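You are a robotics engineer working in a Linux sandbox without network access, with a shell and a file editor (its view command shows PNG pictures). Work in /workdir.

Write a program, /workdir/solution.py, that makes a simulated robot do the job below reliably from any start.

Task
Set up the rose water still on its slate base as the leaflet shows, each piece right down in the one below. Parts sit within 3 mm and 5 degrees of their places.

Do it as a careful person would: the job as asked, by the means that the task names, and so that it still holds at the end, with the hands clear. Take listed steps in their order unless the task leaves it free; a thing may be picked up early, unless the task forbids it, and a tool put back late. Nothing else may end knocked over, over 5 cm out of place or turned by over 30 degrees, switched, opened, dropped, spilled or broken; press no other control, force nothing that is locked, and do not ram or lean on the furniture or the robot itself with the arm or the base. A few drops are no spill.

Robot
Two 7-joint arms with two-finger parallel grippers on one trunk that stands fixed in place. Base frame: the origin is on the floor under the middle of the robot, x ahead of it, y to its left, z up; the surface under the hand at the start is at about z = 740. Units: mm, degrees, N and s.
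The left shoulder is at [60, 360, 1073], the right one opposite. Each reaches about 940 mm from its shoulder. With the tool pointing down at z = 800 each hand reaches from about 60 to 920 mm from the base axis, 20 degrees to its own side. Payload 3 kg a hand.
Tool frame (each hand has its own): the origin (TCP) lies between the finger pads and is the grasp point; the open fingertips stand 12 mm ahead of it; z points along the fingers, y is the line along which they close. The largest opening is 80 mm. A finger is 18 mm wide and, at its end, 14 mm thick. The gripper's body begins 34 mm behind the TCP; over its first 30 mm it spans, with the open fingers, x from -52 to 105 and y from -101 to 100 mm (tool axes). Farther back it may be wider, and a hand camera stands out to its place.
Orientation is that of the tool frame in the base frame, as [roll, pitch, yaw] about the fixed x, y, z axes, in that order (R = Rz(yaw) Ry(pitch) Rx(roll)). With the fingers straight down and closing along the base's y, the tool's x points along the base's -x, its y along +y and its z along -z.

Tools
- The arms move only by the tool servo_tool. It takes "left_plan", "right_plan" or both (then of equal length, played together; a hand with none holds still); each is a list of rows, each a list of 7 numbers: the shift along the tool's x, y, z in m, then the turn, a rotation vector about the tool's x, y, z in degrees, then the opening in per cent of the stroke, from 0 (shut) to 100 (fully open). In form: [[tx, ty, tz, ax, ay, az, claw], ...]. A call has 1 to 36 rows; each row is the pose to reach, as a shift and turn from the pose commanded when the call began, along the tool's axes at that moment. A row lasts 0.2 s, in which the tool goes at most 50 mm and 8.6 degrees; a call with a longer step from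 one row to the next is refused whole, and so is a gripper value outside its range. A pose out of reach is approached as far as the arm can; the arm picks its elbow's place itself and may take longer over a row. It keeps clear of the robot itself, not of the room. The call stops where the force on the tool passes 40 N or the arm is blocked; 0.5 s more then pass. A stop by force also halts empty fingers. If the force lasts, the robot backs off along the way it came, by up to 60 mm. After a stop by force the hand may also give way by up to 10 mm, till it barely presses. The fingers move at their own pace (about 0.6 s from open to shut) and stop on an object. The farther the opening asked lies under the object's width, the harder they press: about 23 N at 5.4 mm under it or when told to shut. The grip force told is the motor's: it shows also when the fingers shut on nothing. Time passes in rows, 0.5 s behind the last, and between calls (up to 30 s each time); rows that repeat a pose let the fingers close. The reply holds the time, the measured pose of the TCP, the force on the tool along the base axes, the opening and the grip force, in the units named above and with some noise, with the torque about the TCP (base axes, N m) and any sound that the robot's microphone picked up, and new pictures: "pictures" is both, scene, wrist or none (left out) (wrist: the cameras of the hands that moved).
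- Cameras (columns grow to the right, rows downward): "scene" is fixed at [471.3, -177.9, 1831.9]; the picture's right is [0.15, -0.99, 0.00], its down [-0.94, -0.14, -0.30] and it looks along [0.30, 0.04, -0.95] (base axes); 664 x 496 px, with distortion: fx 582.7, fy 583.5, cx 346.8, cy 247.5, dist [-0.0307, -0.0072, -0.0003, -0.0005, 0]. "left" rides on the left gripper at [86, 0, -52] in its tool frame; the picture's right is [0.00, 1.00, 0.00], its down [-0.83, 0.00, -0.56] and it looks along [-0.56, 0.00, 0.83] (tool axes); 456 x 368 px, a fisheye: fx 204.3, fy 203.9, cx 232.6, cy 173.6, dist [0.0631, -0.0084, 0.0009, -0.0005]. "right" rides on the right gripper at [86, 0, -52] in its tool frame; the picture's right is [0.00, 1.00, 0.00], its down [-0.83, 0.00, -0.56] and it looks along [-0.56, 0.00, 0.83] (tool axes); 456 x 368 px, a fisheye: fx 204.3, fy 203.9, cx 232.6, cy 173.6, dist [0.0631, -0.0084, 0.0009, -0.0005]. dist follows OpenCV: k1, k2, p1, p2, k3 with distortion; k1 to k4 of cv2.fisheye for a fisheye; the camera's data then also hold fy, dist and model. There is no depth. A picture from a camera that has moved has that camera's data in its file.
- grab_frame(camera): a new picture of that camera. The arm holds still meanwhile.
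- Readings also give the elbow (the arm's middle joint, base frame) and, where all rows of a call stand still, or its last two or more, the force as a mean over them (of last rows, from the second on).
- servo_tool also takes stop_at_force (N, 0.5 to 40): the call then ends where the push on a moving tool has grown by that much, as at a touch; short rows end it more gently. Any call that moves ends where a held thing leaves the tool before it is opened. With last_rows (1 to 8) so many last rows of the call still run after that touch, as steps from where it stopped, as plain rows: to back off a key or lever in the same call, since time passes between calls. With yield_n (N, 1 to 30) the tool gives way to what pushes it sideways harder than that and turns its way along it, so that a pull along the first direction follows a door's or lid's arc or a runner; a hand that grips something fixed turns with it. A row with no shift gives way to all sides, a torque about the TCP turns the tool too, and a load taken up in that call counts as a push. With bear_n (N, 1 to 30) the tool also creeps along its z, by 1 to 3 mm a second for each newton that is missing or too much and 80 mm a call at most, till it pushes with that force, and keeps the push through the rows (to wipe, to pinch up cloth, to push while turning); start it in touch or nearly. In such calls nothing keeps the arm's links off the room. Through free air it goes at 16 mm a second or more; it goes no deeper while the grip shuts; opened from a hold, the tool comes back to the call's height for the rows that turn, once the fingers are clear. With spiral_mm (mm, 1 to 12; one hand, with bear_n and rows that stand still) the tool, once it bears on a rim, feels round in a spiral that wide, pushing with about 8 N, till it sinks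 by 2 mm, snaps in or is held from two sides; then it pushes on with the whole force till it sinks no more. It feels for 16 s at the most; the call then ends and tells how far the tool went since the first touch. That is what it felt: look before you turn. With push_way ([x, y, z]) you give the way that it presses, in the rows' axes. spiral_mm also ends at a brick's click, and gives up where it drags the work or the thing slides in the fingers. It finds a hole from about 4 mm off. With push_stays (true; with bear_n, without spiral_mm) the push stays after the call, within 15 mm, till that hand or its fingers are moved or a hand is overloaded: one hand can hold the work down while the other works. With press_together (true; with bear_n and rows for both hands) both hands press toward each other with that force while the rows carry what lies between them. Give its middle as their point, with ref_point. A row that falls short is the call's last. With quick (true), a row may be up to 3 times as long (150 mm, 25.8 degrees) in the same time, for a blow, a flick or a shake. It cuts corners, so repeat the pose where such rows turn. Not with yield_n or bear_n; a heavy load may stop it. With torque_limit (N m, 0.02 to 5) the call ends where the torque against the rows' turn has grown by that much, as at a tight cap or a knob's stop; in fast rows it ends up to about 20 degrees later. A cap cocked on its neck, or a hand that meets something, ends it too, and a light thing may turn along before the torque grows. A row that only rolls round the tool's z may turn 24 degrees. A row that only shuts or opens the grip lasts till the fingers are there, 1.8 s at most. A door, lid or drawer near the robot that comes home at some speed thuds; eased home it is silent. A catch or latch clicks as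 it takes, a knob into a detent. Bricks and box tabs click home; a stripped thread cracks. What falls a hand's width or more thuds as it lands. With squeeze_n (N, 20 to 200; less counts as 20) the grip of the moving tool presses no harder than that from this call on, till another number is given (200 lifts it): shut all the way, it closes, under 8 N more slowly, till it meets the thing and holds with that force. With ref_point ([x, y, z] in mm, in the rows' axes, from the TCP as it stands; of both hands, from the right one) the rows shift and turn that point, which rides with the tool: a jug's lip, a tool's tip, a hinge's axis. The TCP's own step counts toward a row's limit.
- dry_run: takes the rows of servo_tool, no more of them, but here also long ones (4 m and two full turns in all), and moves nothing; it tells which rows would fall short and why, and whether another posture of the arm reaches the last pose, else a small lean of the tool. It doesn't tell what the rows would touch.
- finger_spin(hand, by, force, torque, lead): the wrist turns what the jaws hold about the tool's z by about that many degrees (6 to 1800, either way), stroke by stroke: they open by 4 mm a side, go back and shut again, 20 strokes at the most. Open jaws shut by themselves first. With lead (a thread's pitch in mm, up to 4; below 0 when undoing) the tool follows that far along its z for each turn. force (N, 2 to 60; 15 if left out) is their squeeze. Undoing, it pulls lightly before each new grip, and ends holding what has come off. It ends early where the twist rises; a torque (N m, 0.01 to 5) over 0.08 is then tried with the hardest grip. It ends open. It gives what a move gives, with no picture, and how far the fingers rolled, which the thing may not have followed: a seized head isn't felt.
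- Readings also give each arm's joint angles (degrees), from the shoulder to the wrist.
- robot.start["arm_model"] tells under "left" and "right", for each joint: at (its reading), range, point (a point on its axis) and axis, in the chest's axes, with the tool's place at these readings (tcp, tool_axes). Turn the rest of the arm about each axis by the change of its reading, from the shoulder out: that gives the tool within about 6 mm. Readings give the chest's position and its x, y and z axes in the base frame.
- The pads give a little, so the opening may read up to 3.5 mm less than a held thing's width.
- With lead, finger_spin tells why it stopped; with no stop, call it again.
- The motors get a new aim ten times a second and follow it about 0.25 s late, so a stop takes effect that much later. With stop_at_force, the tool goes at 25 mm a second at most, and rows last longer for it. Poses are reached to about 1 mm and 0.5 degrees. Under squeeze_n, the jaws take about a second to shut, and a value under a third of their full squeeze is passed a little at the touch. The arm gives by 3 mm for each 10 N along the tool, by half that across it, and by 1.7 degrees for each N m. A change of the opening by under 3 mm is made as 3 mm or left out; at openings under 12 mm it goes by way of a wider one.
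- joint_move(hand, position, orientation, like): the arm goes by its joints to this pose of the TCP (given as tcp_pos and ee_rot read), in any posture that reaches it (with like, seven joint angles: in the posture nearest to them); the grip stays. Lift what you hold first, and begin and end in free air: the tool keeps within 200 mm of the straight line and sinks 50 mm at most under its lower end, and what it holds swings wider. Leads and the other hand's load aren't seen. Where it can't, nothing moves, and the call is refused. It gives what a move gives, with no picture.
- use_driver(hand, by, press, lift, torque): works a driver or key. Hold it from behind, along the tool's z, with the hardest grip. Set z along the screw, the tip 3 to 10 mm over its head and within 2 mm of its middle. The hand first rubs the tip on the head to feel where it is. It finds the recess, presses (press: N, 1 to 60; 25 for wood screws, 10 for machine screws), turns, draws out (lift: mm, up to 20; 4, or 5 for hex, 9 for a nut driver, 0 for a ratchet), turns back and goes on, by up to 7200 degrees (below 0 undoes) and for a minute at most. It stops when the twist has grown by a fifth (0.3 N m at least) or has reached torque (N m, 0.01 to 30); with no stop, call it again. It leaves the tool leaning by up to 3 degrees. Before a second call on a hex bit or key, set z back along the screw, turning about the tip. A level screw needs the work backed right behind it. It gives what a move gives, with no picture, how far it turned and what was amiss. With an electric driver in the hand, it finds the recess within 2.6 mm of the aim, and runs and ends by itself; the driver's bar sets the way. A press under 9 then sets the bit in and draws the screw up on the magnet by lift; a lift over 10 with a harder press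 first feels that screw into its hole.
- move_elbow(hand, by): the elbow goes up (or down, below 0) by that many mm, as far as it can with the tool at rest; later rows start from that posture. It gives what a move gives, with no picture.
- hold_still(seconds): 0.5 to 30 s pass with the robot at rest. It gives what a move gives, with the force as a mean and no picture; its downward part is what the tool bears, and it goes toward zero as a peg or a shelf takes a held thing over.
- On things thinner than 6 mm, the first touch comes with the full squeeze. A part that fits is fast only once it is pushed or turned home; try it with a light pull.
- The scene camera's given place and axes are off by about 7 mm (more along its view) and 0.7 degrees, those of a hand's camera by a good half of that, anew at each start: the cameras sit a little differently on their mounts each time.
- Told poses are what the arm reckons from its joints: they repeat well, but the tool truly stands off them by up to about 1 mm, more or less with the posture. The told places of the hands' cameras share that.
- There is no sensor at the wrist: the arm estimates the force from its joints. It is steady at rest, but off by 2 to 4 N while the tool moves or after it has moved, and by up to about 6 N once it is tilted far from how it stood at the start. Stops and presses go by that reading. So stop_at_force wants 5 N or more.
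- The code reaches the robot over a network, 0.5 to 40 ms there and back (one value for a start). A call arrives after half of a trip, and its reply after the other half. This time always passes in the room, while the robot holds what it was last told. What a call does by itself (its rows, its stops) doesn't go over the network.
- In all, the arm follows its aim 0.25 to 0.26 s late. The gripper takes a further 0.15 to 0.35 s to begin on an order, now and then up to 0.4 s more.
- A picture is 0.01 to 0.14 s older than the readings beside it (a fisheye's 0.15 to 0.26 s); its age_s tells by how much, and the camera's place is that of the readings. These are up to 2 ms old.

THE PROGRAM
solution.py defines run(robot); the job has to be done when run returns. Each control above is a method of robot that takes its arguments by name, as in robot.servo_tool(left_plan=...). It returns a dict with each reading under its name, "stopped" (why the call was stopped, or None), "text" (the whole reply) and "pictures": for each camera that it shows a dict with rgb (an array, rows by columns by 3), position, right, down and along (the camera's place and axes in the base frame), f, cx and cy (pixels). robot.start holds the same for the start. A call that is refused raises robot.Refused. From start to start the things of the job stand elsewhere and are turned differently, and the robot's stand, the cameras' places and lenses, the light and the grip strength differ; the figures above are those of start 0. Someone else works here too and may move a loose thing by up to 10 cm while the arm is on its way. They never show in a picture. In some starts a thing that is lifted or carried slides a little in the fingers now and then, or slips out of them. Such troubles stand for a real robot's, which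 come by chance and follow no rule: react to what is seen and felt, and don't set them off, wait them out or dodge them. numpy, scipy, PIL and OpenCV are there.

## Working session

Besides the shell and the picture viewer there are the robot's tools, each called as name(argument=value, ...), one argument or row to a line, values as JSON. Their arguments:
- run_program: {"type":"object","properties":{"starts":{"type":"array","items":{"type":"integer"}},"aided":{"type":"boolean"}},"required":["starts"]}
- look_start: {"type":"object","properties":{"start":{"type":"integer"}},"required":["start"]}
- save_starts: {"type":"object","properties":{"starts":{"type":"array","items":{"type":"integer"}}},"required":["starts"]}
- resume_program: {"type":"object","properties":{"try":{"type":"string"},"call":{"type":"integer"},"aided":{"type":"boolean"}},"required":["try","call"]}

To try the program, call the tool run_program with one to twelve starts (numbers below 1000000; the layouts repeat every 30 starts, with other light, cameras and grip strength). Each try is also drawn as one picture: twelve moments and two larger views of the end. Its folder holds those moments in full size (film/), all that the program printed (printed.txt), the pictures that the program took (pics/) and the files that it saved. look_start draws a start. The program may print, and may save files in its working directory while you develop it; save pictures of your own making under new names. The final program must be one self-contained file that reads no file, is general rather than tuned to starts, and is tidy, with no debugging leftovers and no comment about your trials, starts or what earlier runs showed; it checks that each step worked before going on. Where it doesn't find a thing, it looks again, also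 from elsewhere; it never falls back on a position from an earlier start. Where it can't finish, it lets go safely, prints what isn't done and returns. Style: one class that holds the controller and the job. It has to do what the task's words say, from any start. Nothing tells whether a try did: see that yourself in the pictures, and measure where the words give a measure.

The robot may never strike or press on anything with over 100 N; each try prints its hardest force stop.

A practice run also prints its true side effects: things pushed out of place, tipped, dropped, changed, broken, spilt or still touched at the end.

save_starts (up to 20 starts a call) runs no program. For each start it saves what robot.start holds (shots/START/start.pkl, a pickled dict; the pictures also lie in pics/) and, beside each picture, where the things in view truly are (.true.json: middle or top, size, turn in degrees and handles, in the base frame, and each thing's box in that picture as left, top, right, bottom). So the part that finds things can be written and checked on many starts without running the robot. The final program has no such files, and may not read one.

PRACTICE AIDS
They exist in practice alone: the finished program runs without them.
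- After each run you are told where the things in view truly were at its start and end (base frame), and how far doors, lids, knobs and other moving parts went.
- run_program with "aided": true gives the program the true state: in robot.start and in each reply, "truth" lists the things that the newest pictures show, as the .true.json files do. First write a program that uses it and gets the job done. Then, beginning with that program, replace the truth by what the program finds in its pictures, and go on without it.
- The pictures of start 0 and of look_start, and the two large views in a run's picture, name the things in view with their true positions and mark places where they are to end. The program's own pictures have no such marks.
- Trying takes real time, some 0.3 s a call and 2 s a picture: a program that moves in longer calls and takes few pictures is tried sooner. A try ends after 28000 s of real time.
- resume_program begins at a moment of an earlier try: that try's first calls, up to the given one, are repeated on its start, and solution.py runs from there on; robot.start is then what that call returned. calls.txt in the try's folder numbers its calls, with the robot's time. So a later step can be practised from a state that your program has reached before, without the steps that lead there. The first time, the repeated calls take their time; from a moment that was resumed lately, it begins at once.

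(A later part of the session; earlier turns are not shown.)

```bash
cd /workdir; cat src/3plan.py
```

```text
    # ---------------------------------------------------------------- planning

    def posture(self, hand, p, R):
        """The arm with its elbow up, for rows of tool poses: its joints' places and its leeway."""
        shoulder, z = self.shoulder[hand], R[..., 2]
        flange = p - HAND_LENGTH * z
        out = unit((flange - shoulder) * (1, 1, 0))
        left = np.cross(UP, out)
        aside = (z * left).sum(-1, keepdims=True)
        back = unit(np.cross(left, z))
        offset = unit(back + .45 * aside * np.cross(z, back))
        wrist = flange + WRIST_OFFSET * offset
        length = np.linalg.norm(wrist - shoulder, axis=-1)
        bend = np.arccos(np.clip((FOREARM ** 2 + length ** 2 - UPPER_ARM ** 2) / (2 * FOREARM * length), -1, 1))
        dip = np.arcsin((shoulder[2] - wrist[..., 2]) / length) + bend
        forearm = np.cos(dip)[..., None] * out - np.sin(dip)[..., None] * UP
        pitch = np.degrees(np.arctan2(-z[..., 2], (z * out).sum(-1)) - dip) - 12
        roll = np.degrees(np.arctan2(-(R[..., 0] * left).sum(-1), (R[..., 0] * back).sum(-1)))
        middle = -45 * HANDS[hand]
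        roll = (roll - middle + 180) % 360 - 180
        sideways = np.abs(np.degrees(np.arcsin(aside[..., 0])))
        spare = UPPER_ARM + FOREARM - length
        return Record(wrist=wrist, hinge=np.cross(z, offset), forearm=forearm, spare=spare, sideways=sideways,
                      elbow=wrist - FOREARM * forearm - 280 * aside * left,
                      yaw=roll + middle + np.degrees(np.arctan2(out[..., 1], out[..., 0])),
                      fine=(spare > 4 + .3 * np.maximum(sideways - 17, 0)) & (pitch > -22)
                      & (np.abs(roll) < 154 - sideways) & (sideways < MOST_SIDEWAYS))

    @staticmethod
    def finger_boxes(gap):
        return [(-10, 10, *sorted((side * gap / 2, side * (gap / 2 + thick))), z0, z1)
                for side in (-1, 1) for thick, z0, z1 in ((15, -8, 12), (27, -34, -14))]

    def body_points(self, hand, p, R, gap, load=None):
        """Points on the underside of hand, load, wrist, forearm and elbow for rows of tool poses."""
        fingers = [box_skin(box, 7) for box in self.finger_boxes(gap)]
        local = np.vstack([self.hand_skin] + fingers + ([] if load is None else [load]))
        arm = self.posture(hand, p, R)
        balls = [arm.wrist + side * arm.hinge - back * arm.forearm
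                 for side, back in ((0, 0), (40, 0), (80, 0), (70, 70), (50, 140), (10, 200), (0, 270))]
        return np.concatenate([p[:, None] + local @ R.transpose(0, 2, 1)]
                              + [ball[:, None] + self.ball_skin for ball in balls + [arm.elbow]], 1)

    def height_map(self, things):
        heights = np.full(MAP_SIZE, TABLE, np.float32)
        for thing in things:
            points = thing.shape.skin @ thing.R.T + thing.p
            np.maximum.at(heights, self.map_cells(points), points[:, 2])
        heights[:, :max(0, int((self.table_end - 10 - MAP_ORIGIN[1]) / MAP_STEP))] = 2000
        return heights

    @staticmethod
    def map_cells(points):
        return tuple(np.clip(np.int32((points[..., k] - MAP_ORIGIN[k]) / MAP_STEP + .5), 0, MAP_SIZE[k] - 1)
                     for k in (0, 1))

    @staticmethod
    def widened(heights, margin):
        size = 2 * int(margin / MAP_STEP) + 1
        return cv2.dilate(heights, cv2.getStructuringElement(cv2.MORPH_ELLIPSE, (size, size)))

    def grown(self, heights, margin):
        heights = self.widened(heights, margin)
        return heights + np.where(heights > TABLE + 30, margin, 1)

    def grasp(self, name, p, R, width, cost, kinds):
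        """A tool pose in the part's frame, with the uses that it suits. None if the hand would touch the part."""
        skin = (self.shapes[name].skin - p) @ R
        for box in np.array(HAND_BOXES + ([] if 'plain' in kinds else self.finger_boxes(width + 6))):
            if ((skin > box[::2] - 1) & (skin < box[1::2] + 1)).all(1).any():
                return None
        usual = {'usual'} if 'plain' in kinds and tilt_of(-R) < USUAL_LEAN else set()
        return Record(p=p, R=R, width=width, lean=tilt_of(-R), cost=cost, kinds={'any', *kinds, *usual})

    @staticmethod
    def fingertip_reach(R, way):
        """How far the fingertips' corners stand out from the TCP in a given way."""
        return 12 * abs(R[:, 2] @ way) + 9 * abs(R[:, 0] @ way)

    def round_grasps(self, name):
        """Grasps across a round part, at each of its heights and with all leans from its axis."""
        grasps = []
        for rank, (height, width) in enumerate(GRIPS[name].usual + GRIPS[name].further):
            for R in (tool_axes(0, lean) for lean in sorted(range(-174, 181, 6), key=abs)):
                plain = rank < len(GRIPS[name].usual)
                back = max(0, self.fingertip_reach(R, UP) - 12) * UP if plain else -4 * R[:, 2]
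                grasps.append(self.grasp(name, height * UP + back, R, width, 2 * rank, ['plain'] * plain))
        return list(filter(None, grasps))

    def pipe_grasps(self):
        """Grasps on the pipe: from above on its slope, and from either side for when it has fallen."""
        grasps, (point, way) = [], PIPE_SLOPE
        for yaw, lean, roll in product((0, 180), range(-32, 33, 8), range(-30, 31, 6)):
            R = spin(roll * way) @ tool_axes(yaw, lean)
            kinds = ['plain'] + ['taking'] * (roll == 0 and abs(lean) < 20)
            grasps.append(self.grasp('pipe', point + max(0, self.fingertip_reach(R, UP) - 12) * UP, R, 8, 0, kinds))
        for place, side, end, lean, roll in product((LONG_LEG, SHORT_LEG, PIPE_SLOPE), (-1, 1), (-1, 1),
                                                    (0, -20, 20), (0, -25, 25)):
            x, z = end * place[1], spin(roll * place[1]) @ (0, side, 0)
            R = np.c_[x, np.cross(z, x), z] @ turn('y', lean)
            point = place[0] + 4 * UP * (place is PIPE_SLOPE)
            for cost, depth in ((0, 7), (1, 2.3)):
                grasps.append(self.grasp('pipe', point - (self.fingertip_reach(R, z) - depth) * z, R, 8,
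                                         cost + (abs(lean) + abs(roll)) / 10,
                                         ['giving'] * (place is LONG_LEG and end > 0)))
        return list(filter(None, grasps))

    @staticmethod
    def eased(name, grasp):
        """The grasp as it stands when the part is let go while still tipped on the edge of its foot."""
        side = np.sign(grasp.R[0, 2])
        edge = np.array([side * SHAPES[name]['rims'][0][0], 0, 0])
        tip = turn('y', side * np.clip(grasp.lean - 26, 0, TILTS[name].settling))
        return Record(p=edge + tip @ (grasp.p - edge), R=tip @ grasp.R, width=grasp.width)

    def holds(self, hand, part, grasps, maps):
        """Tool poses that hold the part where it is, by grasp and by turn about its axis, with costs."""
        turns = np.array([part.R @ turn('z', a) for a in (range(0, 360, 12) if part.shape.round else (0,))])
        p, R = part.p + np.array([turns @ g.p for g in grasps]), np.array([turns @ g.R for g in grasps])
        low, high = self.posture(hand, p, R), self.posture(hand, p + 60 * UP, R)
        cost = 3 * ramp(np.minimum(low.spare, high.spare), 25, 0) ** 2 + (low.sideways / 14) ** 2
        cost += (tilt_of(-R) / 20) ** 2 + .3 * ramp(np.abs(low.yaw + 45 * HANDS[hand]), 60, 160)
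        cost[~(low.fine & high.fine & (tilt_of(-R) < STEEPEST))] = np.inf
        if part.shape.round:
            cost[np.abs(R[..., 2, 1]) > np.sin(np.radians(MOST_ROLL))] = np.inf
        for p0, R0 in self.failed_holds[hand]:
            cost += 6 * ((np.linalg.norm(p - p0, axis=-1) < 30) & ((R * R0).sum((-2, -1)) > 2.8))
        widths = np.array([[g.width] for g in grasps])
        for width in set(widths.ravel()):
            fine = np.isfinite(cost) & (widths == width)
            points = self.body_points(hand, p[fine], R[fine], width + FINGER_PLAY)
            cells = self.map_cells(points)
            for heights, penalty in maps:
                cost[fine] += np.where((points[..., 2] < heights[cells]).any(1), penalty, 0)
        return p, R, cost, low.yaw

    def obstacle_maps(self, part, things):
        """Height maps with growing margins around all but what the part stands in, each with a penalty."""
        others = [t for t in things if t.name != part.name]
        below = [t for t in others if t.name in ('slate', 'pipe rest', 'cooler block') + tuple(RINGS) + tuple(PARTS)
                 and np.linalg.norm((t.p - part.p)[:2]) < (75 if part.name == 'pipe' else 10)]
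        heights = self.height_map([t for t in others if not any(t is b for b in below)])
        return [(self.grown(heights, margin), penalty)
                for margin, penalty in ((2, np.inf), (4, 20), (8, 5), (14, 2), (22, .7))]

    def takes(self, part, things, kind='usual', hands=HANDS):
        """For each hand that can get at the part: the grasps of a kind that it can use, and their holds."""
        grasps, takes = [g for g in self.part_grasps[part.name] if kind in g.kinds], {}
        maps = self.obstacle_maps(part, things)
        for hand in hands:
            holds = self.holds(hand, part, grasps, maps)
            usable = np.flatnonzero(np.isfinite(holds[2]).any(1))
            if len(usable):
                takes[hand] = [grasps[k] for k in usable], [values[usable] for values in holds]
        return takes

    def plan_transfer(self, part, target, things, check_route=True, takes=None):
        """The cheapest way for one hand to take the part and put it at the target, or None."""
        maps, options = self.obstacle_maps(target, things), []
        righting = has_fallen(part) and is_upright(target)
        for hand, (grasps, (p0, R0, cost0, yaw0)) in (self.takes(part, things) if takes is None else takes).items():
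            puts = [self.eased(part.name, g) for g in grasps] if righting else grasps
            p1, R1, cost1, yaw1 = self.holds(hand, target, puts, maps)
            for k, grasp in enumerate(grasps):
                swing = np.abs(yaw0[k][:, None] - yaw1[k])
                cost = grasp.cost + cost0[k][:, None] + cost1[k] + swing / 200
                if not has_fallen(part):
                    cost += (grasp.lean / 14) ** 2 * ramp(swing, 60, 150)
                i, j = np.unravel_index(cost.argmin(), cost.shape)
                if np.isfinite(cost[i, j]):
                    options.append(Record(hand=hand, cost=cost[i, j], part=part, target=None, onward=None,
                                          width=grasp.width, take=(p0[k, i], R0[k, i]), put=(p1[k, j], R1[k, j])))
        if not (options and check_route):
            return cheapest(options)
        heights = self.headroom([t for t in things if t.name != part.name])
        for option in sorted(options, key=lambda o: o.cost)[:12]:
            if self.route(option.hand, option.take, option.put, heights, option.width,
                          self.load_points(part, option.take)):
                return option
        return None

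    @staticmethod
    def load_points(part, tool):
        return (part.shape.skin[::7] @ part.R.T + part.p - tool[0]) @ tool[1]

    def blend(self, hand, start, goal):
        """Poses from start to goal, turning the way round that the wrist can go."""
        (p0, R0), (p1, R1) = start, goal
        swing = self.posture(hand, p1, R1).yaw - self.posture(hand, p0, R0).yaw
        swing += np.degrees(Rotation.from_matrix(R1 @ (turn('z', swing) @ R0).T).as_rotvec()[2])
        rest = Rotation.from_matrix((turn('z', swing) @ R0).T @ R1).as_rotvec(degrees=True)
        count = int(max(np.linalg.norm((p1 - p0)[:2]) / 14, (abs(swing) + np.linalg.norm(rest)) / 4)) + 1
        return [(p0 + t * (p1 - p0), turn('z', t * swing) @ R0 @ spin(t * rest))
                for t in np.linspace(0, 1, count + 1)]

    def headroom(self, things):
        return self.widened(self.height_map(things), 18) + CARRY_CLEARANCE

    def route(self, hand, start, goal, heights, gap, load=None, via=None):
        """The lowest poses from above start to above goal that stay over a height map, or None."""
        if load is None:
            heights = np.maximum(heights, TABLE + EMPTY_HEIGHT)

        def drawn_in(pose, radius):
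            p, R = pose
            way = (p - self.shoulder[hand]) * (1, 1, 0)
            if load is None:
                R = tool_axes(self.posture(hand, p, R).yaw)
            return p - unit(way) * max(0, np.linalg.norm(way) - radius), R

        detours = [[]] + [[drawn_in(start, radius), drawn_in(goal, radius)] for radius in (740, 680, 620)]
        for detour in ([[via]] if via else []) + detours:
            stops = [start] + detour + [goal]
            p, R = (np.array(v) for v in zip(*[pose for a, b in zip(stops, stops[1:])
                                               for pose in self.blend(hand, a, b)]))
            for _ in range(2):
                points = self.body_points(hand, p, R, gap, load)
                need = p[:, 2] + (heights[self.map_cells(points)] - points[..., 2]).max(1)
                need[[0, -1]] = np.maximum(need[[0, -1]], (start[0][2], goal[0][2]))
                need = ndimage.maximum_filter1d(need, 5)
                need = ndimage.grey_closing(np.pad(need, 99), 99 if load is None else 5)[99:-99]
                climb = 20 if load is None else 45
                p[:, 2] = (need - climb * np.abs(np.subtract.outer(*[np.arange(len(p))] * 2))).max(1)
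            moved = np.linalg.norm((p - start[0])[:, :2], axis=1) > 20
            moved |= np.array([angle_between(r, start[1]) > 10 for r in R])
            moved[-1] = True
            if p[:, 2].max() < 1250 and self.posture(hand, p, R).fine[moved].all():
                return list(zip(p, R))
        return None

    def plan_via(self, plan):
        """A pose to carry a part by, so that it stays low over open table and clear of the table's edge, or None."""
        others = [t for t in self.things.values() if t is not plan.part]
        heights, room = self.headroom(others), self.room_map(others)
        load, (take, put) = self.load_points(plan.part, plan.take), (plan.take, plan.put)
        options = []
        for via in [None] + [(put[0] + distance * turn('z', way)[:, 0], put[1])
                             for distance in (120, 165) for way in range(100, 261, 20)]:
            poses = self.route(plan.hand, take, put, heights, plan.width, load, via)
            if poses:
                p = np.array([take[0]] + [p for p, _ in poses])
                fall = np.clip(p[:, 2] - take[0][2], 0, 120) / 40
                harm = 1 + 3 * ramp(p[:, 0], 750, 850) + 3 * ramp(p[:, 0], 640, 560) + ramp(room[self.map_cells(p)], 80, 30)
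                options.append(Record(via=via, cost=(fall * harm + .2)[1:] @ np.linalg.norm(np.diff(p, axis=0), axis=1)))
        return cheapest(options).via if options else None

    def seat_pose(self, name, things):
        """The part as it is to sit in the piece below it."""
        seat = things[PARTS[name].seat]
        if name != 'pipe':
            return self.thing(name, seat.p + seat.R[:, 2] * PARTS[name].rise)
        high, low = (things[n].p + things[n].R[:, 2] * self.shapes[n].height for n in seats_of(name))
        way = low - high
        return self.thing(name, (*(high + low)[:2] / 2, low[2] - PARTS[name].depth),
                          turn('z', np.degrees(np.arctan2(way[1], way[0]))))

    def built_up_to(self, name, things):
        """The things as they will stand when it is this part's turn."""
        things = dict(things)
        for earlier in list(PARTS)[:list(PARTS).index(name)]:
            things[earlier] = self.seat_pose(earlier, things)
        return things

    def room_map(self, things):
        """The distance from each cell of the table to the nearest thing."""
        return cv2.distanceTransform(np.uint8(self.height_map(things) <= TABLE), cv2.DIST_L2, 5) * MAP_STEP

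    def free_spots(self, part, things):
        """Places on the table where the part could stand for a while, the roomiest near it first."""
        room = self.room_map([t for t in things if t.name != part.name]) - part.shape.radius
        spots = np.array([(x, y, TABLE) for x in range(580, 841, 20) for y in range(-440, 521, 20)])
        room = room[self.map_cells(spots)]
        cost = np.linalg.norm(spots - part.p, axis=1) / 300 + 2 * ramp(room, 90, 20)
        chosen = []
        for k in np.argsort(cost):
            if room[k] > 22 and all(np.linalg.norm(spots[k] - other) > 65 for other in chosen):
                chosen.append(spots[k])
        return chosen

    def plan_relay(self, part, now, avoid=()):
        """A transfer to a free spot from which the part can go to its seat when its turn comes."""
        later, plans = self.built_up_to(part.name, self.things), []
        target, later = self.seat_pose(part.name, later), list(later.values())
        takes = self.takes(part, now, 'any')
        spots = [spot for spot in self.free_spots(part, now + later)
                 if all(np.linalg.norm((spot - p)[:2]) > 170 for p in avoid)]
        for spot in spots[:24] if takes else ():
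            stand = self.thing(part.name, spot)
            second = self.plan_transfer(stand, target, later)
            first = second and self.plan_transfer(part, stand, now, takes=takes)
            if first:
                first.target = stand
                first.cost += second.cost + np.linalg.norm(spot - part.p) / 200 + RELAY_COST
                plans.append(first)
            if len(plans) > 9:
                break
        return cheapest(plans)

    def plan_turn(self, part, now, plan_onward):
        """A transfer that lays a fallen part so that the given planner can go on from there."""
        takes, plans = self.takes(part, now, 'any'), []
        for spot in self.free_spots(part, now)[:8] if takes else ():
            for yaw, tilt in product(range(0, 360, 60), TILTS[part.name].lying):
                laid = self.laid(part.name, spot, turn('z', yaw) @ turn('x', tilt))
                first = self.plan_transfer(part, laid, now, takes=takes)
                second = first and plan_onward(laid)
                if second:
                    first.target = laid
                    first.cost += second.cost + np.linalg.norm(spot - part.p) / 200 + RELAY_COST
                    plans.append(first)
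            if len(plans) > 5:
                break
        return cheapest(plans)

    def plan_righting(self, part, now):
        """A transfer that sets a fallen part upright where it lies."""
        stand = self.thing(part.name, (*self.centre(part)[:2], TABLE))
        return self.plan_transfer(part, stand, now, takes=self.takes(part, now, 'any'))

    def plan_receipts(self):
        """Transfers of the pipe to its seat from poses in the air in which the other hand may hold it out."""
        later = self.built_up_to('pipe', self.things)
        target, later, plans = self.seat_pose('pipe', later), list(later.values()), []
        for hand, y, yaw, tilt, end in product(HANDS, (-90, 0, 90), (-30, 0, 30), (35, 45), (0, 180)):
            R = turn('z', yaw) @ turn('x', -HANDS[hand] * tilt) @ turn('z', end)
            offered = self.thing('pipe', HANDOVER + (0, y, 0) - R @ target.shape.middle, R)
            plans.append(self.plan_transfer(offered, target, later, takes=self.takes(offered, later, 'taking', [hand])))
        return sorted(filter(None, plans), key=lambda plan: plan.cost)

    def plan_handover(self, pipe, now, receipts):
        """A transfer of the fallen pipe, by its long leg, to where the other hand takes it on."""
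        takes, plans = self.takes(pipe, now, 'giving'), []
        for receipt in receipts:
            giver = OTHER_HAND[receipt.hand]
            plan = giver in takes and self.plan_transfer(pipe, receipt.part, now, takes={giver: takes[giver]})
            if plan:
                plan.onward, plan.cost = receipt, plan.cost + receipt.cost
                plans.append(plan)
        return cheapest(plans)

    def plan_aside(self, part, now):
        """A transfer that brings a part to a better place to go on from."""
        if part.name == 'pipe':
            receipts = self.plan_receipts()
            return (self.plan_handover(part, now, receipts)
                    or self.plan_turn(part, now, lambda laid: self.plan_handover(laid, now, receipts[:16])))
        relay = self.plan_relay(part, now)
        if has_fallen(part) and not (relay and relay.cost < 7 * RELAY_COST):
            return cheapest([relay, self.plan_turn(part, now, lambda laid: self.plan_righting(laid, now))])
        return relay

    def plan_part(self, name):
        """The next transfer for a part: to its seat, or to a better place to take it from."""
        part, later = self.things[name], self.built_up_to(name, self.things)
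        direct = not has_fallen(part) and self.plan_transfer(part, self.seat_pose(name, later), list(later.values()))
        if (name == 'pipe' and not has_fallen(part)) or (direct and direct.cost < 2 * RELAY_COST):
            return direct
        return cheapest([direct, self.plan_aside(part, list(self.things.values()))])

    def plan_clearing(self, name):
        """A transfer that takes a later part out of this one's way."""
        part, target, plans = self.things[name], self.seat_pose(name, self.things), []
        for other in (self.things[n] for n in self.remaining() if n not in (name, 'pipe')):
            if min(np.linalg.norm((other.p - t.p)[:2]) for t in (part, target)) < 190:
                freed = self.plan_transfer(part, target, [t for t in self.things.values() if t is not other])
                plan = freed and self.plan_relay(other, list(self.things.values()), (part.p, target.p))
                if plan:
                    plan.cost += freed.cost
                    plans.append(plan)
        return cheapest(plans)

    def plan_freeing(self, name):
        """A transfer that begins to take away what hems a part in, be it loose parts or the top of a stack."""
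        part, now = self.things[name], list(self.things.values())
        loose = sorted((n for n in self.remaining() if n not in (name, 'pipe')),
                       key=lambda n: np.linalg.norm(self.things[n].p - part.p))[:2]
        first, second = ([n for n in reversed(stack) if n in self.seated] for stack in STACKS)
        groups = [near + first[:i] + second[:j] for near in ([], loose[:1], loose[1:], loose)
                  for i in range(len(first) + 1) for j in range(len(second) + 1)]
        chances = set()
        for group in sorted(groups, key=len):
            rest = [t for t in now if t.name not in group]
            chance = sum(np.isfinite(holds[2]).sum() for _, holds in self.takes(part, rest, 'any').values())
            if group and chance not in chances and self.plan_aside(part, rest):
                plan = self.plan_relay(self.things[group[0]], now, [part.p])
                if plan:
                    return plan
            chances.add(chance)
        return None

    def plan_next(self, name):
        """The transfer that best brings on the part whose turn it is."""
        plan = self.plan_part(name)
        if not has_fallen(self.things[name]) and name == self.remaining()[0] and not (
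                plan and plan.cost < 3 * RELAY_COST):
            plan = cheapest([plan, self.plan_clearing(name)])
        return plan or self.plan_freeing(name)

    def effort(self, things):
        """How awkward the whole job is with the things standing so."""
        total = 0
        for name in PARTS:
            later = self.built_up_to(name, things)
            target, others = self.seat_pose(name, later), list(later.values())
            cost = getattr(self.plan_transfer(things[name], target, others, False), 'cost', 100)
            if cost > 2 * RELAY_COST and name != 'pipe':
                cost = min(cost, 2 * RELAY_COST + getattr(self.plan_transfer(target, target, others, False),
                                                          'cost', 100))
            total += cost
        return total

    def with_slate(self, p, R):
        things = dict(self.things, slate=self.thing('slate', p, R))
        things.update({name: self.thing(name, p + R @ offset) for name, offset in RINGS.items()})
        return things

    def plan_slate_shift(self):
        """A small shift of the slate by its large ring, if the job is out of easy reach without one."""
        slate, ring = self.things['slate'], self.things['large ring']
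        limit = self.effort(self.things) - 2 * RELAY_COST
        if limit < 20:
            return None
        others = [t for t in self.things.values() if t.name != 'slate' and t.name not in RINGS]
        heights, best = self.grown(self.height_map(others), 8), None
        for way in range(120, 241, 20):
            for angle in (0, -18, 18):
                for length in (40, 25):
                    shift = turn('z', way)[:, 0] * length
                    sweep = np.vstack([slate.p + t * shift + slate.shape.skin[::3] @ (turn('z', t * angle) @ slate.R).T
                                       for t in (.3, .6, 1)])
                    if (heights[self.map_cells(sweep)] < TABLE + 5).all():
                        things = self.with_slate(slate.p + shift, turn('z', angle) @ slate.R)
                        plan = self.plan_slide(ring, things['large ring'], angle, others)
                        cost = plan.cost + self.effort(things) + abs(angle) / 6 if plan else np.inf
                        if cost < limit:
                            best, limit = plan, cost
                            best.target = things['slate']
                        break
        return best

    def plan_slide(self, ring, target, angle, others):
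        """A hold on the ring that can follow it over the table to the target."""
        grasps, options = [g for g in self.part_grasps[ring.name] if 'usual' in g.kinds], []
        ends = ring, self.thing(ring.name, target.p, turn('z', angle) @ ring.R)
        maps = self.obstacle_maps(ring, others)
        for hand in HANDS:
            (p0, R0, cost0, yaw0), (p1, R1, cost1, yaw1) = (self.holds(hand, t, grasps, maps) for t in ends)
            cost = cost0 + cost1 + np.where(abs(yaw1 - yaw0) > 90, np.inf, 0)
            k = np.unravel_index(cost.argmin(), cost.shape)
            options.append(Record(hand=hand, cost=cost[k], part=ring, width=grasps[0].width,
                                  take=(p0[k], R0[k]), put=(p1[k], R1[k])))
        return cheapest(options)
```

```bash
cd /workdir; cat src/4move.py; cat src/9run.py
```

```text
    # ---------------------------------------------------------------- moving

    def pose(self, hand):
        return np.array(self.reading[hand + '_tcp_pos'], float), turn('xyz', self.reading[hand + '_ee_rot'])

    def gap(self, hand):
        return self.reading[hand + '_finger_gap']

    def scenery(self):
        return [t for t in self.things.values() if not (self.held and t is self.held.part)]

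    def phantoms(self):
        """Parts that went astray at their seats, and so may still be there, as they would stand in them."""
        places = {name: self.seat_pose(name, self.built_up_to(name, self.things)) for name in self.last_places}
        return {name: place for name, place in places.items()
                if np.linalg.norm((place.p - self.last_places[name])[:2]) < 60}

    def hold(self, hand, part):
        """Ties the part to the tool as both stand now."""
        p, R = self.pose(hand)
        self.held = Record(hand=hand, part=part, p=(part.p - p) @ R, R=R.T @ part.R, gap=self.gap(hand))

    def servo(self, hand, poses, **options):
        """Plays one row for each pose. Returns whether they all ran."""
        while poses:
            p0, R0 = self.pose(hand)
            turns = [Rotation.from_matrix(R0.T @ R).as_rotvec(degrees=True) for _, R in poses[:35]]
            count = next((k for k, t in enumerate(turns) if np.linalg.norm(t) > 150), len(turns))
            rows = [[*map(float, (p - p0) @ R0 / 1000), *map(float, t), self.opening[hand] / .8]
                    for (p, _), t in zip(poses[:count], turns)]
            self.reading = self.robot.servo_tool(**{hand + '_plan': rows + rows[-1:]}, **options)
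            stopped, held, poses = self.reading['stopped'], self.held, poses[count:]
            if held and held.hand == hand:
                p, R = self.pose(hand)
                held.part.p, held.part.R = p + R @ held.p, R @ held.R
                if 'left the tool' in str(stopped) or self.gap(hand) < held.gap - max(4, .3 * held.gap):
                    self.held, self.last_places[held.part.name] = None, self.centre(held.part)
                    raise Moved(f'the {held.part.name} slipped out of the fingers')
            if stopped:
                return False
        return True

    @staticmethod
    def spaced(poses, step):
        """Rows along the poses, at most a step apart."""
        p, R = (np.array(v) for v in zip(*poses))
        turns = Rotation.from_matrix(R)
        effort = np.maximum(np.linalg.norm(np.diff(p, axis=0), axis=1) / step,
                            np.degrees((turns[:-1].inv() * turns[1:]).magnitude()) / min(7, step / 2))
        marks = np.r_[0, np.cumsum(effort + 1e-6)]
        stops = np.linspace(0, marks[-1], int(marks[-1]) + 2)[1:]
        return list(zip(np.c_[tuple(np.interp(stops, marks, axis) for axis in p.T)],
                        Slerp(marks, turns)(stops).as_matrix()))

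    def shift(self, hand, by, step, **options):
        """Moves the tool in a straight line without turning it. Returns whether it got there."""
        p, R = self.pose(hand)
        return self.servo(hand, self.spaced([(p, R), (p + by, R)], step), **options)

    def travel(self, hand, goal, via=None):
        """Goes to the goal, or to the lowest clear place above it. Returns False if there is no way."""
        start, carrying = self.pose(hand), self.held and self.held.hand == hand
        load = self.load_points(self.held.part, start) if carrying else None
        gap = self.gap(hand) if carrying else max(self.gap(hand), self.opening[hand])
        heights = self.headroom(self.scenery() + list(self.phantoms().values()))
        poses = self.route(hand, start, goal, heights, gap, load, via)
        if poses is None:
            return False
        step = 20 if carrying else 40
        rows = self.spaced([start, poses[0]], step)
        rows = rows + rows[-1:] if poses[0][0][2] > start[0][2] + 2 else []
        if not self.servo(hand, rows + self.spaced(poses if rows else [start] + poses[1:], step)):
            raise Setback(f'the {hand} arm met something on its way')
        arrived = np.linalg.norm(self.pose(hand)[0] - poses[-1][0]) < 6
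        if arrived and not carrying:
            self.straighten(hand)
        return arrived

    def straighten(self, hand):
        """Brings the elbow back over the arm's line where it has wandered; the tool stays in place."""
        joints, (p, R) = self.reading[hand + '_joint angles'], self.pose(hand)
        if abs(joints[2]) > 15 + self.posture(hand, p, R).sideways:
            way = p - HAND_LENGTH * R[:, 2] - self.shoulder[hand]
            like = [np.degrees(np.arctan2(way[1], way[0])), joints[1], 0, joints[3], 0, *joints[5:]]
            try:
                self.reading = self.robot.joint_move(hand=hand, position=p.tolist(), like=list(map(float, like)),
                                                     orientation=self.reading[hand + '_ee_rot'])
            except self.robot.Refused:
                self.reading = self.robot.move_elbow(hand=hand, by=60)

    def go(self, hand, goal, via=None):
        if not self.travel(hand, goal, via):
            raise Setback(f'the {hand} hand found no way')

    def set_jaws(self, hand, opening, **options):
        self.opening[hand] = min(opening, 80.0)
        self.servo(hand, [self.pose(hand)], **options)

    def facing(self, hand, p, yaw=0.0):
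        """An upright tool pose at p, with the yaw counted from the arm's direction."""
        way = np.array(p) - self.shoulder[hand]
        return np.array(p, float), tool_axes(np.degrees(np.arctan2(way[1], way[0])) + yaw)

    def park(self, hand):
        goal = self.facing(hand, PARK[hand])
        p, R = self.pose(hand)
        if np.linalg.norm(p - goal[0]) > 10 and not self.travel(hand, goal):
            p, R = self.pose(hand)
            top = p + UP * max(0, 1050 - p[2]) + (self.shoulder[hand] - p) * (.1, .1, 0)
            upright = tool_axes(self.posture(hand, p, R).yaw)
            self.servo(hand, self.spaced([(p, R), (top, R), (top, upright)], 10), stop_at_force=15)
            self.go(hand, goal)

    def use(self, hand):
        """Clears the other arm out of the way."""
        self.park(OTHER_HAND[hand])

    def look(self, hand):
        picture = self.robot.grab_frame(camera=hand)['pictures'][hand]
        return self.make_view(hand, picture, self.pose(hand), self.gap(hand))

def run(robot):
    StillBuilder(robot).run()
```

```bash
cd /workdir; cat src/5job.py
```

```text
    # ---------------------------------------------------------------- taking stock

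    def survey(self, height=1000):
        """Pictures of the whole table, by each hand from its own side."""
        views = []
        for hand, side in HANDS.items():
            self.use(hand)
            self.opening[hand] = 80.0
            for x, y in SURVEY:
                if self.travel(hand, (np.array([x, side * y, height], float), tool_axes(0))):
                    views.append(self.look(hand))
        return views

    def inspect(self, place, hand=None):
        """Close pictures of a place from three sides, by a given hand or by the nearer one."""
        hand, views = hand or ('left' if place[1] > 0 else 'right'), []
        self.use(hand)
        self.opening[hand] = 80.0
        way = (place - self.shoulder[hand]) * (1, 1, 0)
        p = self.shoulder[hand] + unit(way) * min(np.linalg.norm(way), 770)
        for yaw in (-75, 0, 75):
            if self.travel(hand, self.facing(hand, (*p[:2], TABLE + 160), yaw * HANDS[hand])):
                views.append(self.look(hand))
        return views

    def calibrate(self, hand, views):
        """Measures how the hand's camera sits, from three sides of the slate. Returns the new views."""
        slate = self.things['slate']
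        near = self.inspect(slate.p, hand)
        views = near + self.best_views([v for v in views if v.hand == hand], slate, 2)
        self.fit(views, [slate], [], TURNED, (12, 12, 8, 8, 5), mount=self.mount[hand])
        self.things = self.with_slate(slate.p, slate.R)
        self.fit(views, [self.things[n] for n in ('slate', *RINGS)], [], TURNED, (4, 3, 3, 2, 2),
                 mount=self.mount[hand])
        if self.things['slate'].match < .55:
            raise Setback('the slate was not where it had been seen')
        return near

    def find(self, views, layer, name, stances=None, least=GOOD_MATCH):
        """Enters the thing's best place among the known things, if it is a good one."""
        self.things.pop(name, None)
        for thing in self.search(views, layer, name, list(self.things.values()), stances):
            if thing.match > least:
                self.things[name] = thing
        return self.things.get(name)

    def find_fixtures(self, views):
        """Finds the slate and the leaflets, and with the slate's help calibrates the cameras."""
        layer = self.colour_layers(views)
        self.things, self.table_end = {}, self.find_table_end(layer)
        if not self.find(views, layer, 'slate', least=.15):
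            raise Setback('the slate was not found')
        for k, leaflet in enumerate(self.search(views, layer, 'leaflet', [], keep=4)):
            if k == 0 or (leaflet.match > .5 and abs(leaflet.p[1] - self.things['leaflet'].p[1]) > 450):
                self.things.setdefault('leaflet' if k == 0 else 'other leaflet', leaflet)
        views = views + [view for hand in ('right', 'left') for view in self.calibrate(hand, views)]
        for leaflet in (t for t in self.things.values() if t.name == 'leaflet'):
            self.settle(self.best_views(views, leaflet), leaflet, [], 9)
        return views

    def still_there(self, views, name, least=SURE_MATCH):
        """Tells whether a known thing shows where it stood."""
        if name not in self.things:
            return False
        trial = self.copy(self.things[name])
        self.settle(self.best_views(views, trial), trial, [t for t in self.things.values() if t.name != name], 4)
        self.note('there', trial, self.things[name])
        return trial.match * self.trust(trial, views) > least

    def check_still(self, views, layer):
        """Follows the slate if it was moved, and strikes off the seated parts that are gone."""
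        before = self.things['slate']
        if not self.still_there(views, 'slate'):
            stances = [(TABLE, turn('z', a) @ before.R) for a in range(-80, 81, 5)]
            for slate in self.search(views, layer, 'slate', [], stances):
                if slate.match > GOOD_MATCH:
                    swing = slate.R @ before.R.T
                    for thing in [self.things[name] for name in (*RINGS, *self.seated)]:
                        thing.p, thing.R = slate.p + swing @ (thing.p - before.p), swing @ thing.R
                    self.things['slate'] = slate
        for stack in STACKS:
            for name in (name for name in reversed(stack) if name in self.seated):
                if (self.still_there(views, name, least_match(name))
                        or self.still_there(self.inspect(self.things[name].p), name, least_match(name))):
                    break
                self.seated.remove(name)
                self.last_places[name] = self.centre(self.things[name])

    def find_at_seat(self, views, name):
        """Looks for a part that stands in its seat, or askew on it."""
        if name not in self.phantoms() or not all(seat in RINGS or seat in self.seated for seat in seats_of(name)):
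            return False
        target, others = self.seat_pose(name, self.things), [t for t in self.things.values() if t.name != name]
        views = self.best_views(views, target, 4)
        if name == 'pipe':
            part = self.pipe_pose(views, target, others)
        else:
            trials = [self.thing(name, target.p + share * PARTS[name].depth * UP) for share in (0, .5, 1)]
            part = self.best_pose(views, trials, others, 4)
        part.match *= self.trust(part, views)
        self.note('atseat', part, target)
        if part.match > SURE_MATCH:
            self.things[name] = target if self.agree(part, target, 3, 3) else part
            self.things[name].match = part.match
        return part.match > SURE_MATCH

    def find_block(self, views, layer):
        cooler = self.things.get('coil cooler')
        if not cooler or abs(cooler.p[2] - TABLE - COOLER_IN_BLOCK) > 1:
            return self.find(views, layer, 'cooler block')
        trials = [self.thing('cooler block', (*cooler.p[:2], TABLE), turn('z', a)) for a in range(0, 90, 10)]
        for trial in trials:
            self.fit(self.best_views(views, trial), [trial], [cooler], (1, 1, 0, 0, 0, 10))
        self.things['cooler block'] = max(trials, key=lambda t: t.match)
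        return self.things['cooler block']

    def find_loose_things(self, views, layer):
        """Looks for all that is neither seated nor still where it stood. Returns the names of these."""
        lost = {name: self.things.get(name) for name in FINDING_ORDER
                if name not in self.seated and not self.still_there(views, name)}
        self.things = {name: thing for name, thing in self.things.items() if name not in lost}
        for name, before in lost.items():
            if name == 'cooler block':
                found = self.find_block(views, layer)
            elif self.find_at_seat(views, name):
                continue
            else:
                found = self.find(views, layer, name, least={'rose': .2, 'pipe': SURE_MATCH}.get(name, GOOD_MATCH))
            if found and name == 'pipe':
                self.things['pipe rest'] = self.thing('pipe rest', found.p - PIPE_IN_REST * UP, found.R)
            if before and not found and name not in PARTS:
                self.things[name] = before
            if found:
                self.note('found', found)
        return list(lost)

    def find_fallen(self, views, layer, name):
        """Looks closely for a part that does not clearly stand upright, in all ways that it can lie."""
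        standing = self.things.pop(name, None)
        if standing and standing.match > SURE_MATCH + .05:
            self.things[name] = standing
            return
        others, looked, found = list(self.things.values()), [], []
        guesses = self.search_fallen(views, layer, name, others) + ([standing] if standing else [])
        places = [self.centre(t) for t in sorted(guesses, key=lambda t: -t.match) if t.match > FAINT_MATCH]
        places.insert(1, self.last_places.get(name))
        for place in places:
            if place is not None and all(np.linalg.norm((place - other)[:2]) > 60 for other in looked):
                looked.append(place)
                near = self.inspect(place) or views
                found += self.search_fallen(near, self.colour_layers(near), name, others, place)
                for trial in found[-3:]: self.note('close', trial)
                if any(t.match > SURE_MATCH + .05 for t in found):
                    break
        best = max(found, key=lambda t: t.match, default=None)
        if best and best.match > max(GOOD_MATCH, least_match(name)):
            self.things[name] = best
            self.note('fallen', best)

    def take_stock(self, attempt):
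        """Looks over the table and finds everything on it."""
        for hand in HANDS if attempt else ():
            self.park(hand)
        views = self.survey(1000 - 45 * (attempt % 3))
        if not self.calibrated:
            views = self.find_fixtures(views)
            self.calibrated = True
        layer = self.colour_layers(views)
        self.check_still(views, layer)
        for name in self.find_loose_things(views, layer):
            if attempt and name in PARTS:
                self.find_fallen(views, layer, name)
        missing = [name for name in PARTS if name not in self.things]
        if missing:
            raise Setback('not found: ' + ', '.join(missing))

    # ---------------------------------------------------------------- handling

    def agree(self, thing, other, distance, tilt):
        """Tells whether two poses of a thing lie within so many mm and degrees."""
        return (np.linalg.norm(self.centre(thing) - self.centre(other)) < distance
                and thing.R[:, 2] @ other.R[:, 2] > np.cos(np.radians(tilt)))

    def reach_for(self, plan):
        """Brings the open fingers round the part, after a look from above. Returns that view."""
        hand, part, tool, planned = plan.hand, plan.part, plan.take, self.copy(plan.part)
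        self.use(hand)
        self.opening[hand] = plan.width + FINGER_PLAY
        self.go(hand, tool)
        view = self.look(hand)
        self.settle([view], part, self.scenery(), 8)
        self.note('hover', part, planned)
        if part.match < GOOD_MATCH:
            part.p, part.R = planned.p, planned.R
            self.misses.append(planned)
            raise Moved(f'the {part.name} is not where it was')
        p, R = carried(tool, planned, part)
        above = np.r_[p[:2], self.pose(hand)[0][2]]
        rows = self.spaced([self.pose(hand), (above, R)], 8) + self.spaced([(above, R), (p, R)], 4)
        if not self.servo(hand, rows, stop_at_force=8) and np.linalg.norm(self.pose(hand)[0] - p) > 2:
            if not self.shift(hand, p - self.pose(hand)[0], 1.5, stop_at_force=8):
                self.shift(hand, 60 * UP, 10)
                raise Setback(f'the hand met something on its way down to the {part.name}')
        return view

    def take(self, plan):
        """Grips the part with the tool pose planned for it, and measures how it sits in the fingers.

        The fingers centre a standing part, so its picture also tells how far the camera sits to one side.
        """
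        hand, part = plan.hand, plan.part
        point = (plan.take[0] - part.p) @ part.R
        views = [self.reach_for(plan), self.look(hand)]
        trial = self.copy(part)
        self.settle(views[1:], trial, [t for t in self.scenery() if t is not part], 6)
        self.note('low', trial, part)
        if trial.match < FAINT_MATCH:
            self.shift(hand, 60 * UP, 10)
            raise Moved(f'the {part.name} was gone when the fingers came down')
        planned = self.copy(part)
        mount = self.mount[hand] if is_upright(part) else None
        if is_upright(part):
            self.fit(views, [part], self.scenery(), STANDING, (6, 5, 4, 3, 2, 2), mount=mount, mount_slack=MOUNT_PLACE)
        self.set_jaws(hand, 0, squeeze_n=GRIPS[part.name].squeeze)
        if abs(self.gap(hand) - plan.width + 1) > 4:
            self.set_jaws(hand, plan.width + FINGER_PLAY + 6)
            self.shift(hand, 60 * UP, 10)
            raise Setback(f'the fingers did not close on the {part.name}')
        p, R = self.pose(hand)
        part.p = part.p + R[:, 1] * ((p - part.p - part.R @ point) @ R[:, 1])
        self.fit([self.look(hand)], [part], self.scenery(), GRIPPED, (6, 5, 4, 3, 2, 2), frame=(p, R),
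                 mount=mount, mount_slack=MOUNT_SIDE)
        self.note('grip', part, planned)
        self.hold(hand, part)
        self.origin = self.copy(part), self.pose(hand)
        self.last_places.pop(part.name, None)

    def hand_over(self, plan, via):
        """Holds the pipe out by its leg, and lets the other hand take it by its slope."""
        giver, taker, pipe, receipt = plan.hand, plan.onward.hand, plan.part, plan.onward
        self.go(giver, plan.put, via)
        self.opening[taker] = 40.0
        p, R = carried(receipt.take, receipt.part, pipe)
        self.go(taker, (p - 100 * R[:, 2], R))
        for back in (35, 0):
            views, leg = [self.look(giver), self.look(taker)], pipe.p + pipe.R @ LONG_LEG[0]
            swings = [spin(twist * pipe.R[:, 2]) for twist in (0, -8, 8, -16, 16)]
            seen = self.best_pose(views, [self.thing('pipe', leg + swing @ (pipe.p - leg), swing @ pipe.R)
                                          for swing in swings], [], 8, np.eye(3), FREE)
            self.note('offer', seen, pipe)
            if seen.match > GOOD_MATCH:
                pipe.p, pipe.R = seen.p, seen.R
                self.hold(giver, pipe)
            p, R = carried(receipt.take, receipt.part, pipe)
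            self.servo(taker, self.spaced([self.pose(taker), (p - back * R[:, 2], R)], 4), stop_at_force=8)
        self.set_jaws(taker, 0, squeeze_n=GRIPS['pipe'].squeeze)
        caught = abs(self.gap(taker) - receipt.width + 1) < 4
        if caught:
            self.hold(taker, pipe)
        idle = giver if caught else taker
        self.set_jaws(idle, 30)
        self.shift(idle, -80 * self.pose(idle)[1][:, 2], 10)
        self.park(idle)
        if not caught:
            raise Setback('the second hand missed the pipe')
        self.fit([self.look(taker)], [pipe], [], IN_HAND, (6, 5, 4, 3, 2, 2), frame=self.pose(taker))
        self.hold(taker, pipe)
        spot = (self.free_spots(pipe, self.scenery()) or [self.centre(self.origin[0])])[0]
        place = self.laid('pipe', spot, self.seat_pose('pipe', self.things).R)
        self.origin = place, self.tool_for(place, 0)

    def let_go(self, hand):
        width, self.held = self.gap(hand), None
        self.set_jaws(hand, width + FINGER_PLAY + 1)
        self.shift(hand, 50 * UP, 10)

    def measure_load(self, views):
        """Measures how the part sits in the fingers now; it may have slid down or tipped in them."""
        hand, part = self.held.hand, self.held.part
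        (p, R), (taken, (p0, R0)) = self.pose(hand), self.origin
        gripped = self.thing(part.name, p + R @ R0.T @ (taken.p - p0), R @ R0.T @ taken.R)
        least, best = least_match(part.name), None
        for tilt in (0, 7, -7, 15, -15, 25, -25):
            swing = spin(tilt * R[:, 1])
            trials = [self.thing(part.name, p + swing @ (gripped.p - p) - drop * UP, swing @ gripped.R)
                      for drop in range(0, 25, 3)]
            for trial in trials if part.name == 'pipe' else ():
                self.slide(views[-1:], trial, [], 12, 1.5, trial.R.T[:1])
            for trial in trials + [self.copy(part)] * (tilt == 0):
                self.fit(views, [trial], [], IN_HAND, (5, 3, 2, 2), frame=(p, R))
                change = min(np.linalg.norm(self.centre(trial) - self.centre(t)) + angle_between(trial.R, t.R)
                             for t in (gripped, part))
                trial.cost = .004 * change - trial.match
                best = cheapest([best, trial])
            if -best.cost > least + .12:
                break
        self.note('load', best, part)
        if -best.cost > least - .02:
            part.p, part.R = best.p, best.R
            self.hold(hand, part)

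    def measure_seat(self, name, views):
        """Measures the piece, or for the pipe the two pieces, that the part goes into."""
        for seat in (self.things[n] for n in seats_of(name)):
            trial = self.copy(seat)
            self.settle(views, trial, [t for t in self.things.values() if t is not seat], 4)
            self.note('seat', trial, seat)
            if trial.match < least_match(seat.name):
                raise Moved(f'the {seat.name} is not where it was')
            seat.p = trial.p

    def post_watcher(self, hand, thing):
        """Sets the hand where its camera sees the thing's flat side."""
        middle, way = self.centre(thing), self.centre(thing) - self.shoulder[hand]
        yaws = [np.degrees(np.arctan2(way[1], way[0])) - HANDS[hand] * a for a in (0, 20, 40)]
        for yaw in sorted(yaws, key=lambda a: max(.6, abs(turn('z', a)[:, 0] @ thing.R[:, 0]))):
            self.opening[hand] = 80.0
            if self.travel(hand, (middle - 290 * turn('z', yaw)[:, 0] + 50 * UP, tool_axes(yaw, 24))):
                return
        raise Setback(f'the {hand} hand found no place to watch from')

    def watch(self, hand):
        """A picture by the watching hand, lined up with the parts of the still as they were measured."""
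        view, still = self.look(hand), [self.things[name] for name in PARTS if name in self.seated]
        view.mount = view.mount.copy()
        self.fit([view], still[2:], still, FIXED, (4, 3, 2, 2), mount=view.mount)
        self.note('watch %s' % (view.mount - self.mount[hand]).round(1))
        return view

    def tool_for(self, target, lift):
        """The tool pose that holds the load in line with the target, so far above it."""
        part, (p, R) = self.held.part, self.pose(self.held.hand)
        if part.shape.round:
            swing = np.degrees(np.cross(part.R[:, 2], target.R[:, 2]))
        else:
            swing = Rotation.from_matrix(target.R @ part.R.T).as_rotvec(degrees=True)
        swing = spin(swing * (np.linalg.norm(swing) > .5))
        return target.p + lift * UP + swing @ (p - part.p), swing @ R

    def bring(self, target, lift):
        hand = self.held.hand
        goal = self.tool_for(target, lift)
        over = np.r_[goal[0][:2], max(goal[0][2], self.pose(hand)[0][2])], goal[1]
        self.servo(hand, self.spaced([self.pose(hand), over], 8) + self.spaced([over, goal], 4), stop_at_force=8)

    def press_down(self, target, force=6):
        """Lowers the load till it bears on something. Returns how far it then stands above the target."""
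        part = self.held.part
        self.shift(self.held.hand, target.p - 6 * UP - part.p, 1, stop_at_force=force)
        return part.p[2] - target.p[2]

    def centring(self, target):
        """A shift within a joint's play toward the stack's axis, so that the joints' offsets do not add up."""
        for ring, stack in zip(RINGS, STACKS):
            if target.name in stack:
                drift = (self.things[ring].p - target.p) * (1, 1, 0)
                return unit(drift) * min(.5 * np.linalg.norm(drift), .6) * (target.name != 'pipe')

    def insert(self, plan, via):
        """Carries the held part to its seat and sets it right down in it."""
        hand, part, tool = plan.hand, plan.part, plan.put
        name, depth, side_views = part.name, PARTS[part.name].depth, []
        across = 62 * tool[1][:, 1] * (1, 1, 0)
        for side in sorted((across, -across), key=lambda way: way @ (tool[0] - (via or plan.take)[0])):
            if self.travel(hand, (tool[0] + side + (depth + 30) * UP, tool[1]), via):
                side_views.append(self.look(hand))
                via = None
        self.go(hand, (tool[0] + (depth + 24) * UP, tool[1]))
        if name == 'pipe':
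            self.post_watcher(OTHER_HAND[hand], part)
        for count, nudge in enumerate(NUDGES):
            views = [self.look(hand)]
            if name == 'pipe':
                self.measure_seat(name, side_views + views)
                self.measure_load(views + [self.watch(OTHER_HAND[hand])])
            else:
                self.measure_load(views)
                self.measure_seat(name, side_views + views)
            target = self.seat_pose(name, self.things)
            target.p += turn('z', bearing(-tool[1][:, 0])) @ (*nudge, 0) if count else self.centring(target)
            self.bring(target, depth + 5)
            short = self.press_down(target)
            self.note('press', part, target)
            if 1.5 < short and abs(short - depth) > 2:
                short = self.press_down(target, 10)
                self.note('press2', part, target)
            if name == 'pipe' and short < 3.5:
                self.measure_load([self.look(hand), self.watch(OTHER_HAND[hand])])
                short = np.linalg.norm(part.p - target.p) if self.agree(part, target, 3.5, 3) else depth / 2
            if short < -4:
                raise Setback(f'the {name} met no seat')
            if short < min(3.5, depth / 2):
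                self.pressed_home.append(name)
                return
            self.shift(hand, max(8, depth + 14 - short) * UP, 4)
        raise Setback(f'the {name} did not go into its seat')

    def sits_right(self, part, hand):
        """Tells whether a part that was let go stands upright where it was pressed home."""
        views, others = [self.look(hand)], [t for t in self.scenery() if t is not part]
        target, trial = self.seat_pose(part.name, self.things), self.copy(part)
        if part.name == 'pipe':
            views.append(self.watch(OTHER_HAND[hand]))
            trial = self.pipe_pose(views, part, others)
        else:
            self.fit(views, [trial], others, LOOSE, (6, 4, 3, 2, 2))
        self.note('placed', trial, target)
        ray = unit(self.centre(target) - views[-1].p)
        trial.p -= ray * np.clip((self.centre(trial) - self.centre(target)) @ ray, -4, 4)
        part.p, part.R = np.r_[part.p[:2], target.p[2]], target.R
        doubt = 1 + .5 * (self.pressed_home.count(part.name) - 1)
        return trial.match > least_match(part.name) and self.agree(trial, target, 3.5 * doubt, 4.5 * doubt)

    @contextmanager
    def trying(self, hand, tool):
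        """Makes later plans shun a hold with which the enclosed steps fail."""
        try:
            yield
        except Moved:
            raise
        except Setback:
            self.failed_holds[hand].append(tool)
            raise

    def transfer(self, plan):
        """Takes a part and puts it in its seat or, if the plan has a target, on the table there."""
        hand, part, via = plan.hand, plan.part, self.plan_via(plan)
        swing = plan.put[1] @ plan.take[1].T
        released = self.thing(part.name, plan.put[0] + swing @ (part.p - plan.take[0]), swing @ part.R)
        self.note('plan', part, plan)
        with self.trying(hand, plan.take):
            self.take(plan)
            self.seated.discard(part.name)
            self.shift(hand, 16 * UP, 4)
        if plan.onward:
            with self.trying(hand, plan.put):
                self.hand_over(plan, via)
            plan, hand, via = plan.onward, plan.onward.hand, None
            plan.part = part
        with self.trying(hand, plan.put):
            if plan.target:
                self.go(hand, (plan.put[0] + 24 * UP, plan.put[1]), via)
                self.set_down(released)
                part.p, part.R = plan.target.p, plan.target.R
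                return
            self.insert(plan, via)
        self.let_go(hand)
        if not self.sits_right(part, hand):
            del self.things[part.name]
            self.last_places[part.name] = self.centre(part)
            raise Setback(f'the {part.name} does not sit right')
        self.seated.add(part.name)

    def set_down(self, place):
        """Lets the held part down at a place close below it."""
        hand, part = self.held.hand, self.held.part
        if part.shape.round:
            self.measure_load([self.look(hand)])
        self.bring(place, 16)
        if self.press_down(place) > 3:
            self.press_down(place, 10)
        self.let_go(hand)
        part.p[2], part.R = place.p[2], place.R
        self.last_places[part.name] = self.centre(part)

    def shift_slate(self, plan):
        """Draws the slate a little nearer by its large ring."""
        hand = plan.hand
        self.take(plan)
        self.held, start = None, self.pose(hand)
        goal = start[0] + plan.put[0] - plan.take[0], plan.put[1]
        self.servo(hand, self.spaced([start, goal], 3), stop_at_force=25)
        self.let_go(hand)
        view, trials = self.look(hand), []
        ring = plan.target.p + plan.target.R @ RINGS['large ring']
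        for angle in range(-24, 25, 3):
            R = turn('z', angle) @ self.things['slate'].R
            trials.append(self.thing('slate', ring - R @ RINGS['large ring'], R))
            self.settle([view], trials[-1], [], 8)
        slate = max(trials, key=lambda t: t.match)
        self.note('shift', slate, plan.target)
        self.things = self.with_slate(slate.p, slate.R)

    # ---------------------------------------------------------------- the job

    def remaining(self):
        return [name for name in PARTS if name not in self.seated]

    def make_ready(self, name):
        """Moves things till the part can go straight to its seat. Returns the plan for that."""
        for _ in range(9):
            plan = self.plan_next(name)
            if not plan:
                break
            if not plan.target:
                return plan
            self.transfer(plan)
        self.misses.append(self.things[name])
        raise Setback(f'no way was found to move the {name}')

    def build(self):
        if not self.seated and not self.slate_shifted:
            plan = self.plan_slate_shift()
            if plan:
                self.slate_shifted = True
                self.shift_slate(plan)
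        for name in self.remaining()[1:]:
            plan = self.plan_part(name)
            if plan and plan.target:
                self.transfer(plan)
        for _ in range(2 * len(PARTS)):
            if not self.remaining():
                return
            name = self.remaining()[0]
            plan = self.make_ready(name)
            if name == self.remaining()[0]:
                self.transfer(plan)
        raise Setback('the parts keep getting in each other\'s way')

    def free_hands(self):
        """Puts a held part back where it came from, and opens fingers that have lost theirs."""
        if self.held:
            place, (p, R) = self.origin
            if self.held.part.name == 'pipe':
                self.use(self.held.hand)
            self.go(self.held.hand, (p + 40 * UP, R))
            self.set_down(place)
        for hand in HANDS:
            if self.opening[hand] == 0:
                self.shift(hand, 30 * UP, 10)
                self.opening[hand] = 80.0

    def run(self):
        for attempt in range(14):
            try:
                self.free_hands()
                self.take_stock(attempt)
                self.build()
                break
            except (Setback, self.robot.Refused) as setback:
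                print(f'Setback: {setback}.')
                self.note(str(setback))
        try:
            self.free_hands()
            for hand in HANDS:
                self.park(hand)
        except (Setback, self.robot.Refused) as setback:
            print(f'Setback: {setback}.')
        print('remaining', self.remaining())

    def note(self, *a):
        pass
```

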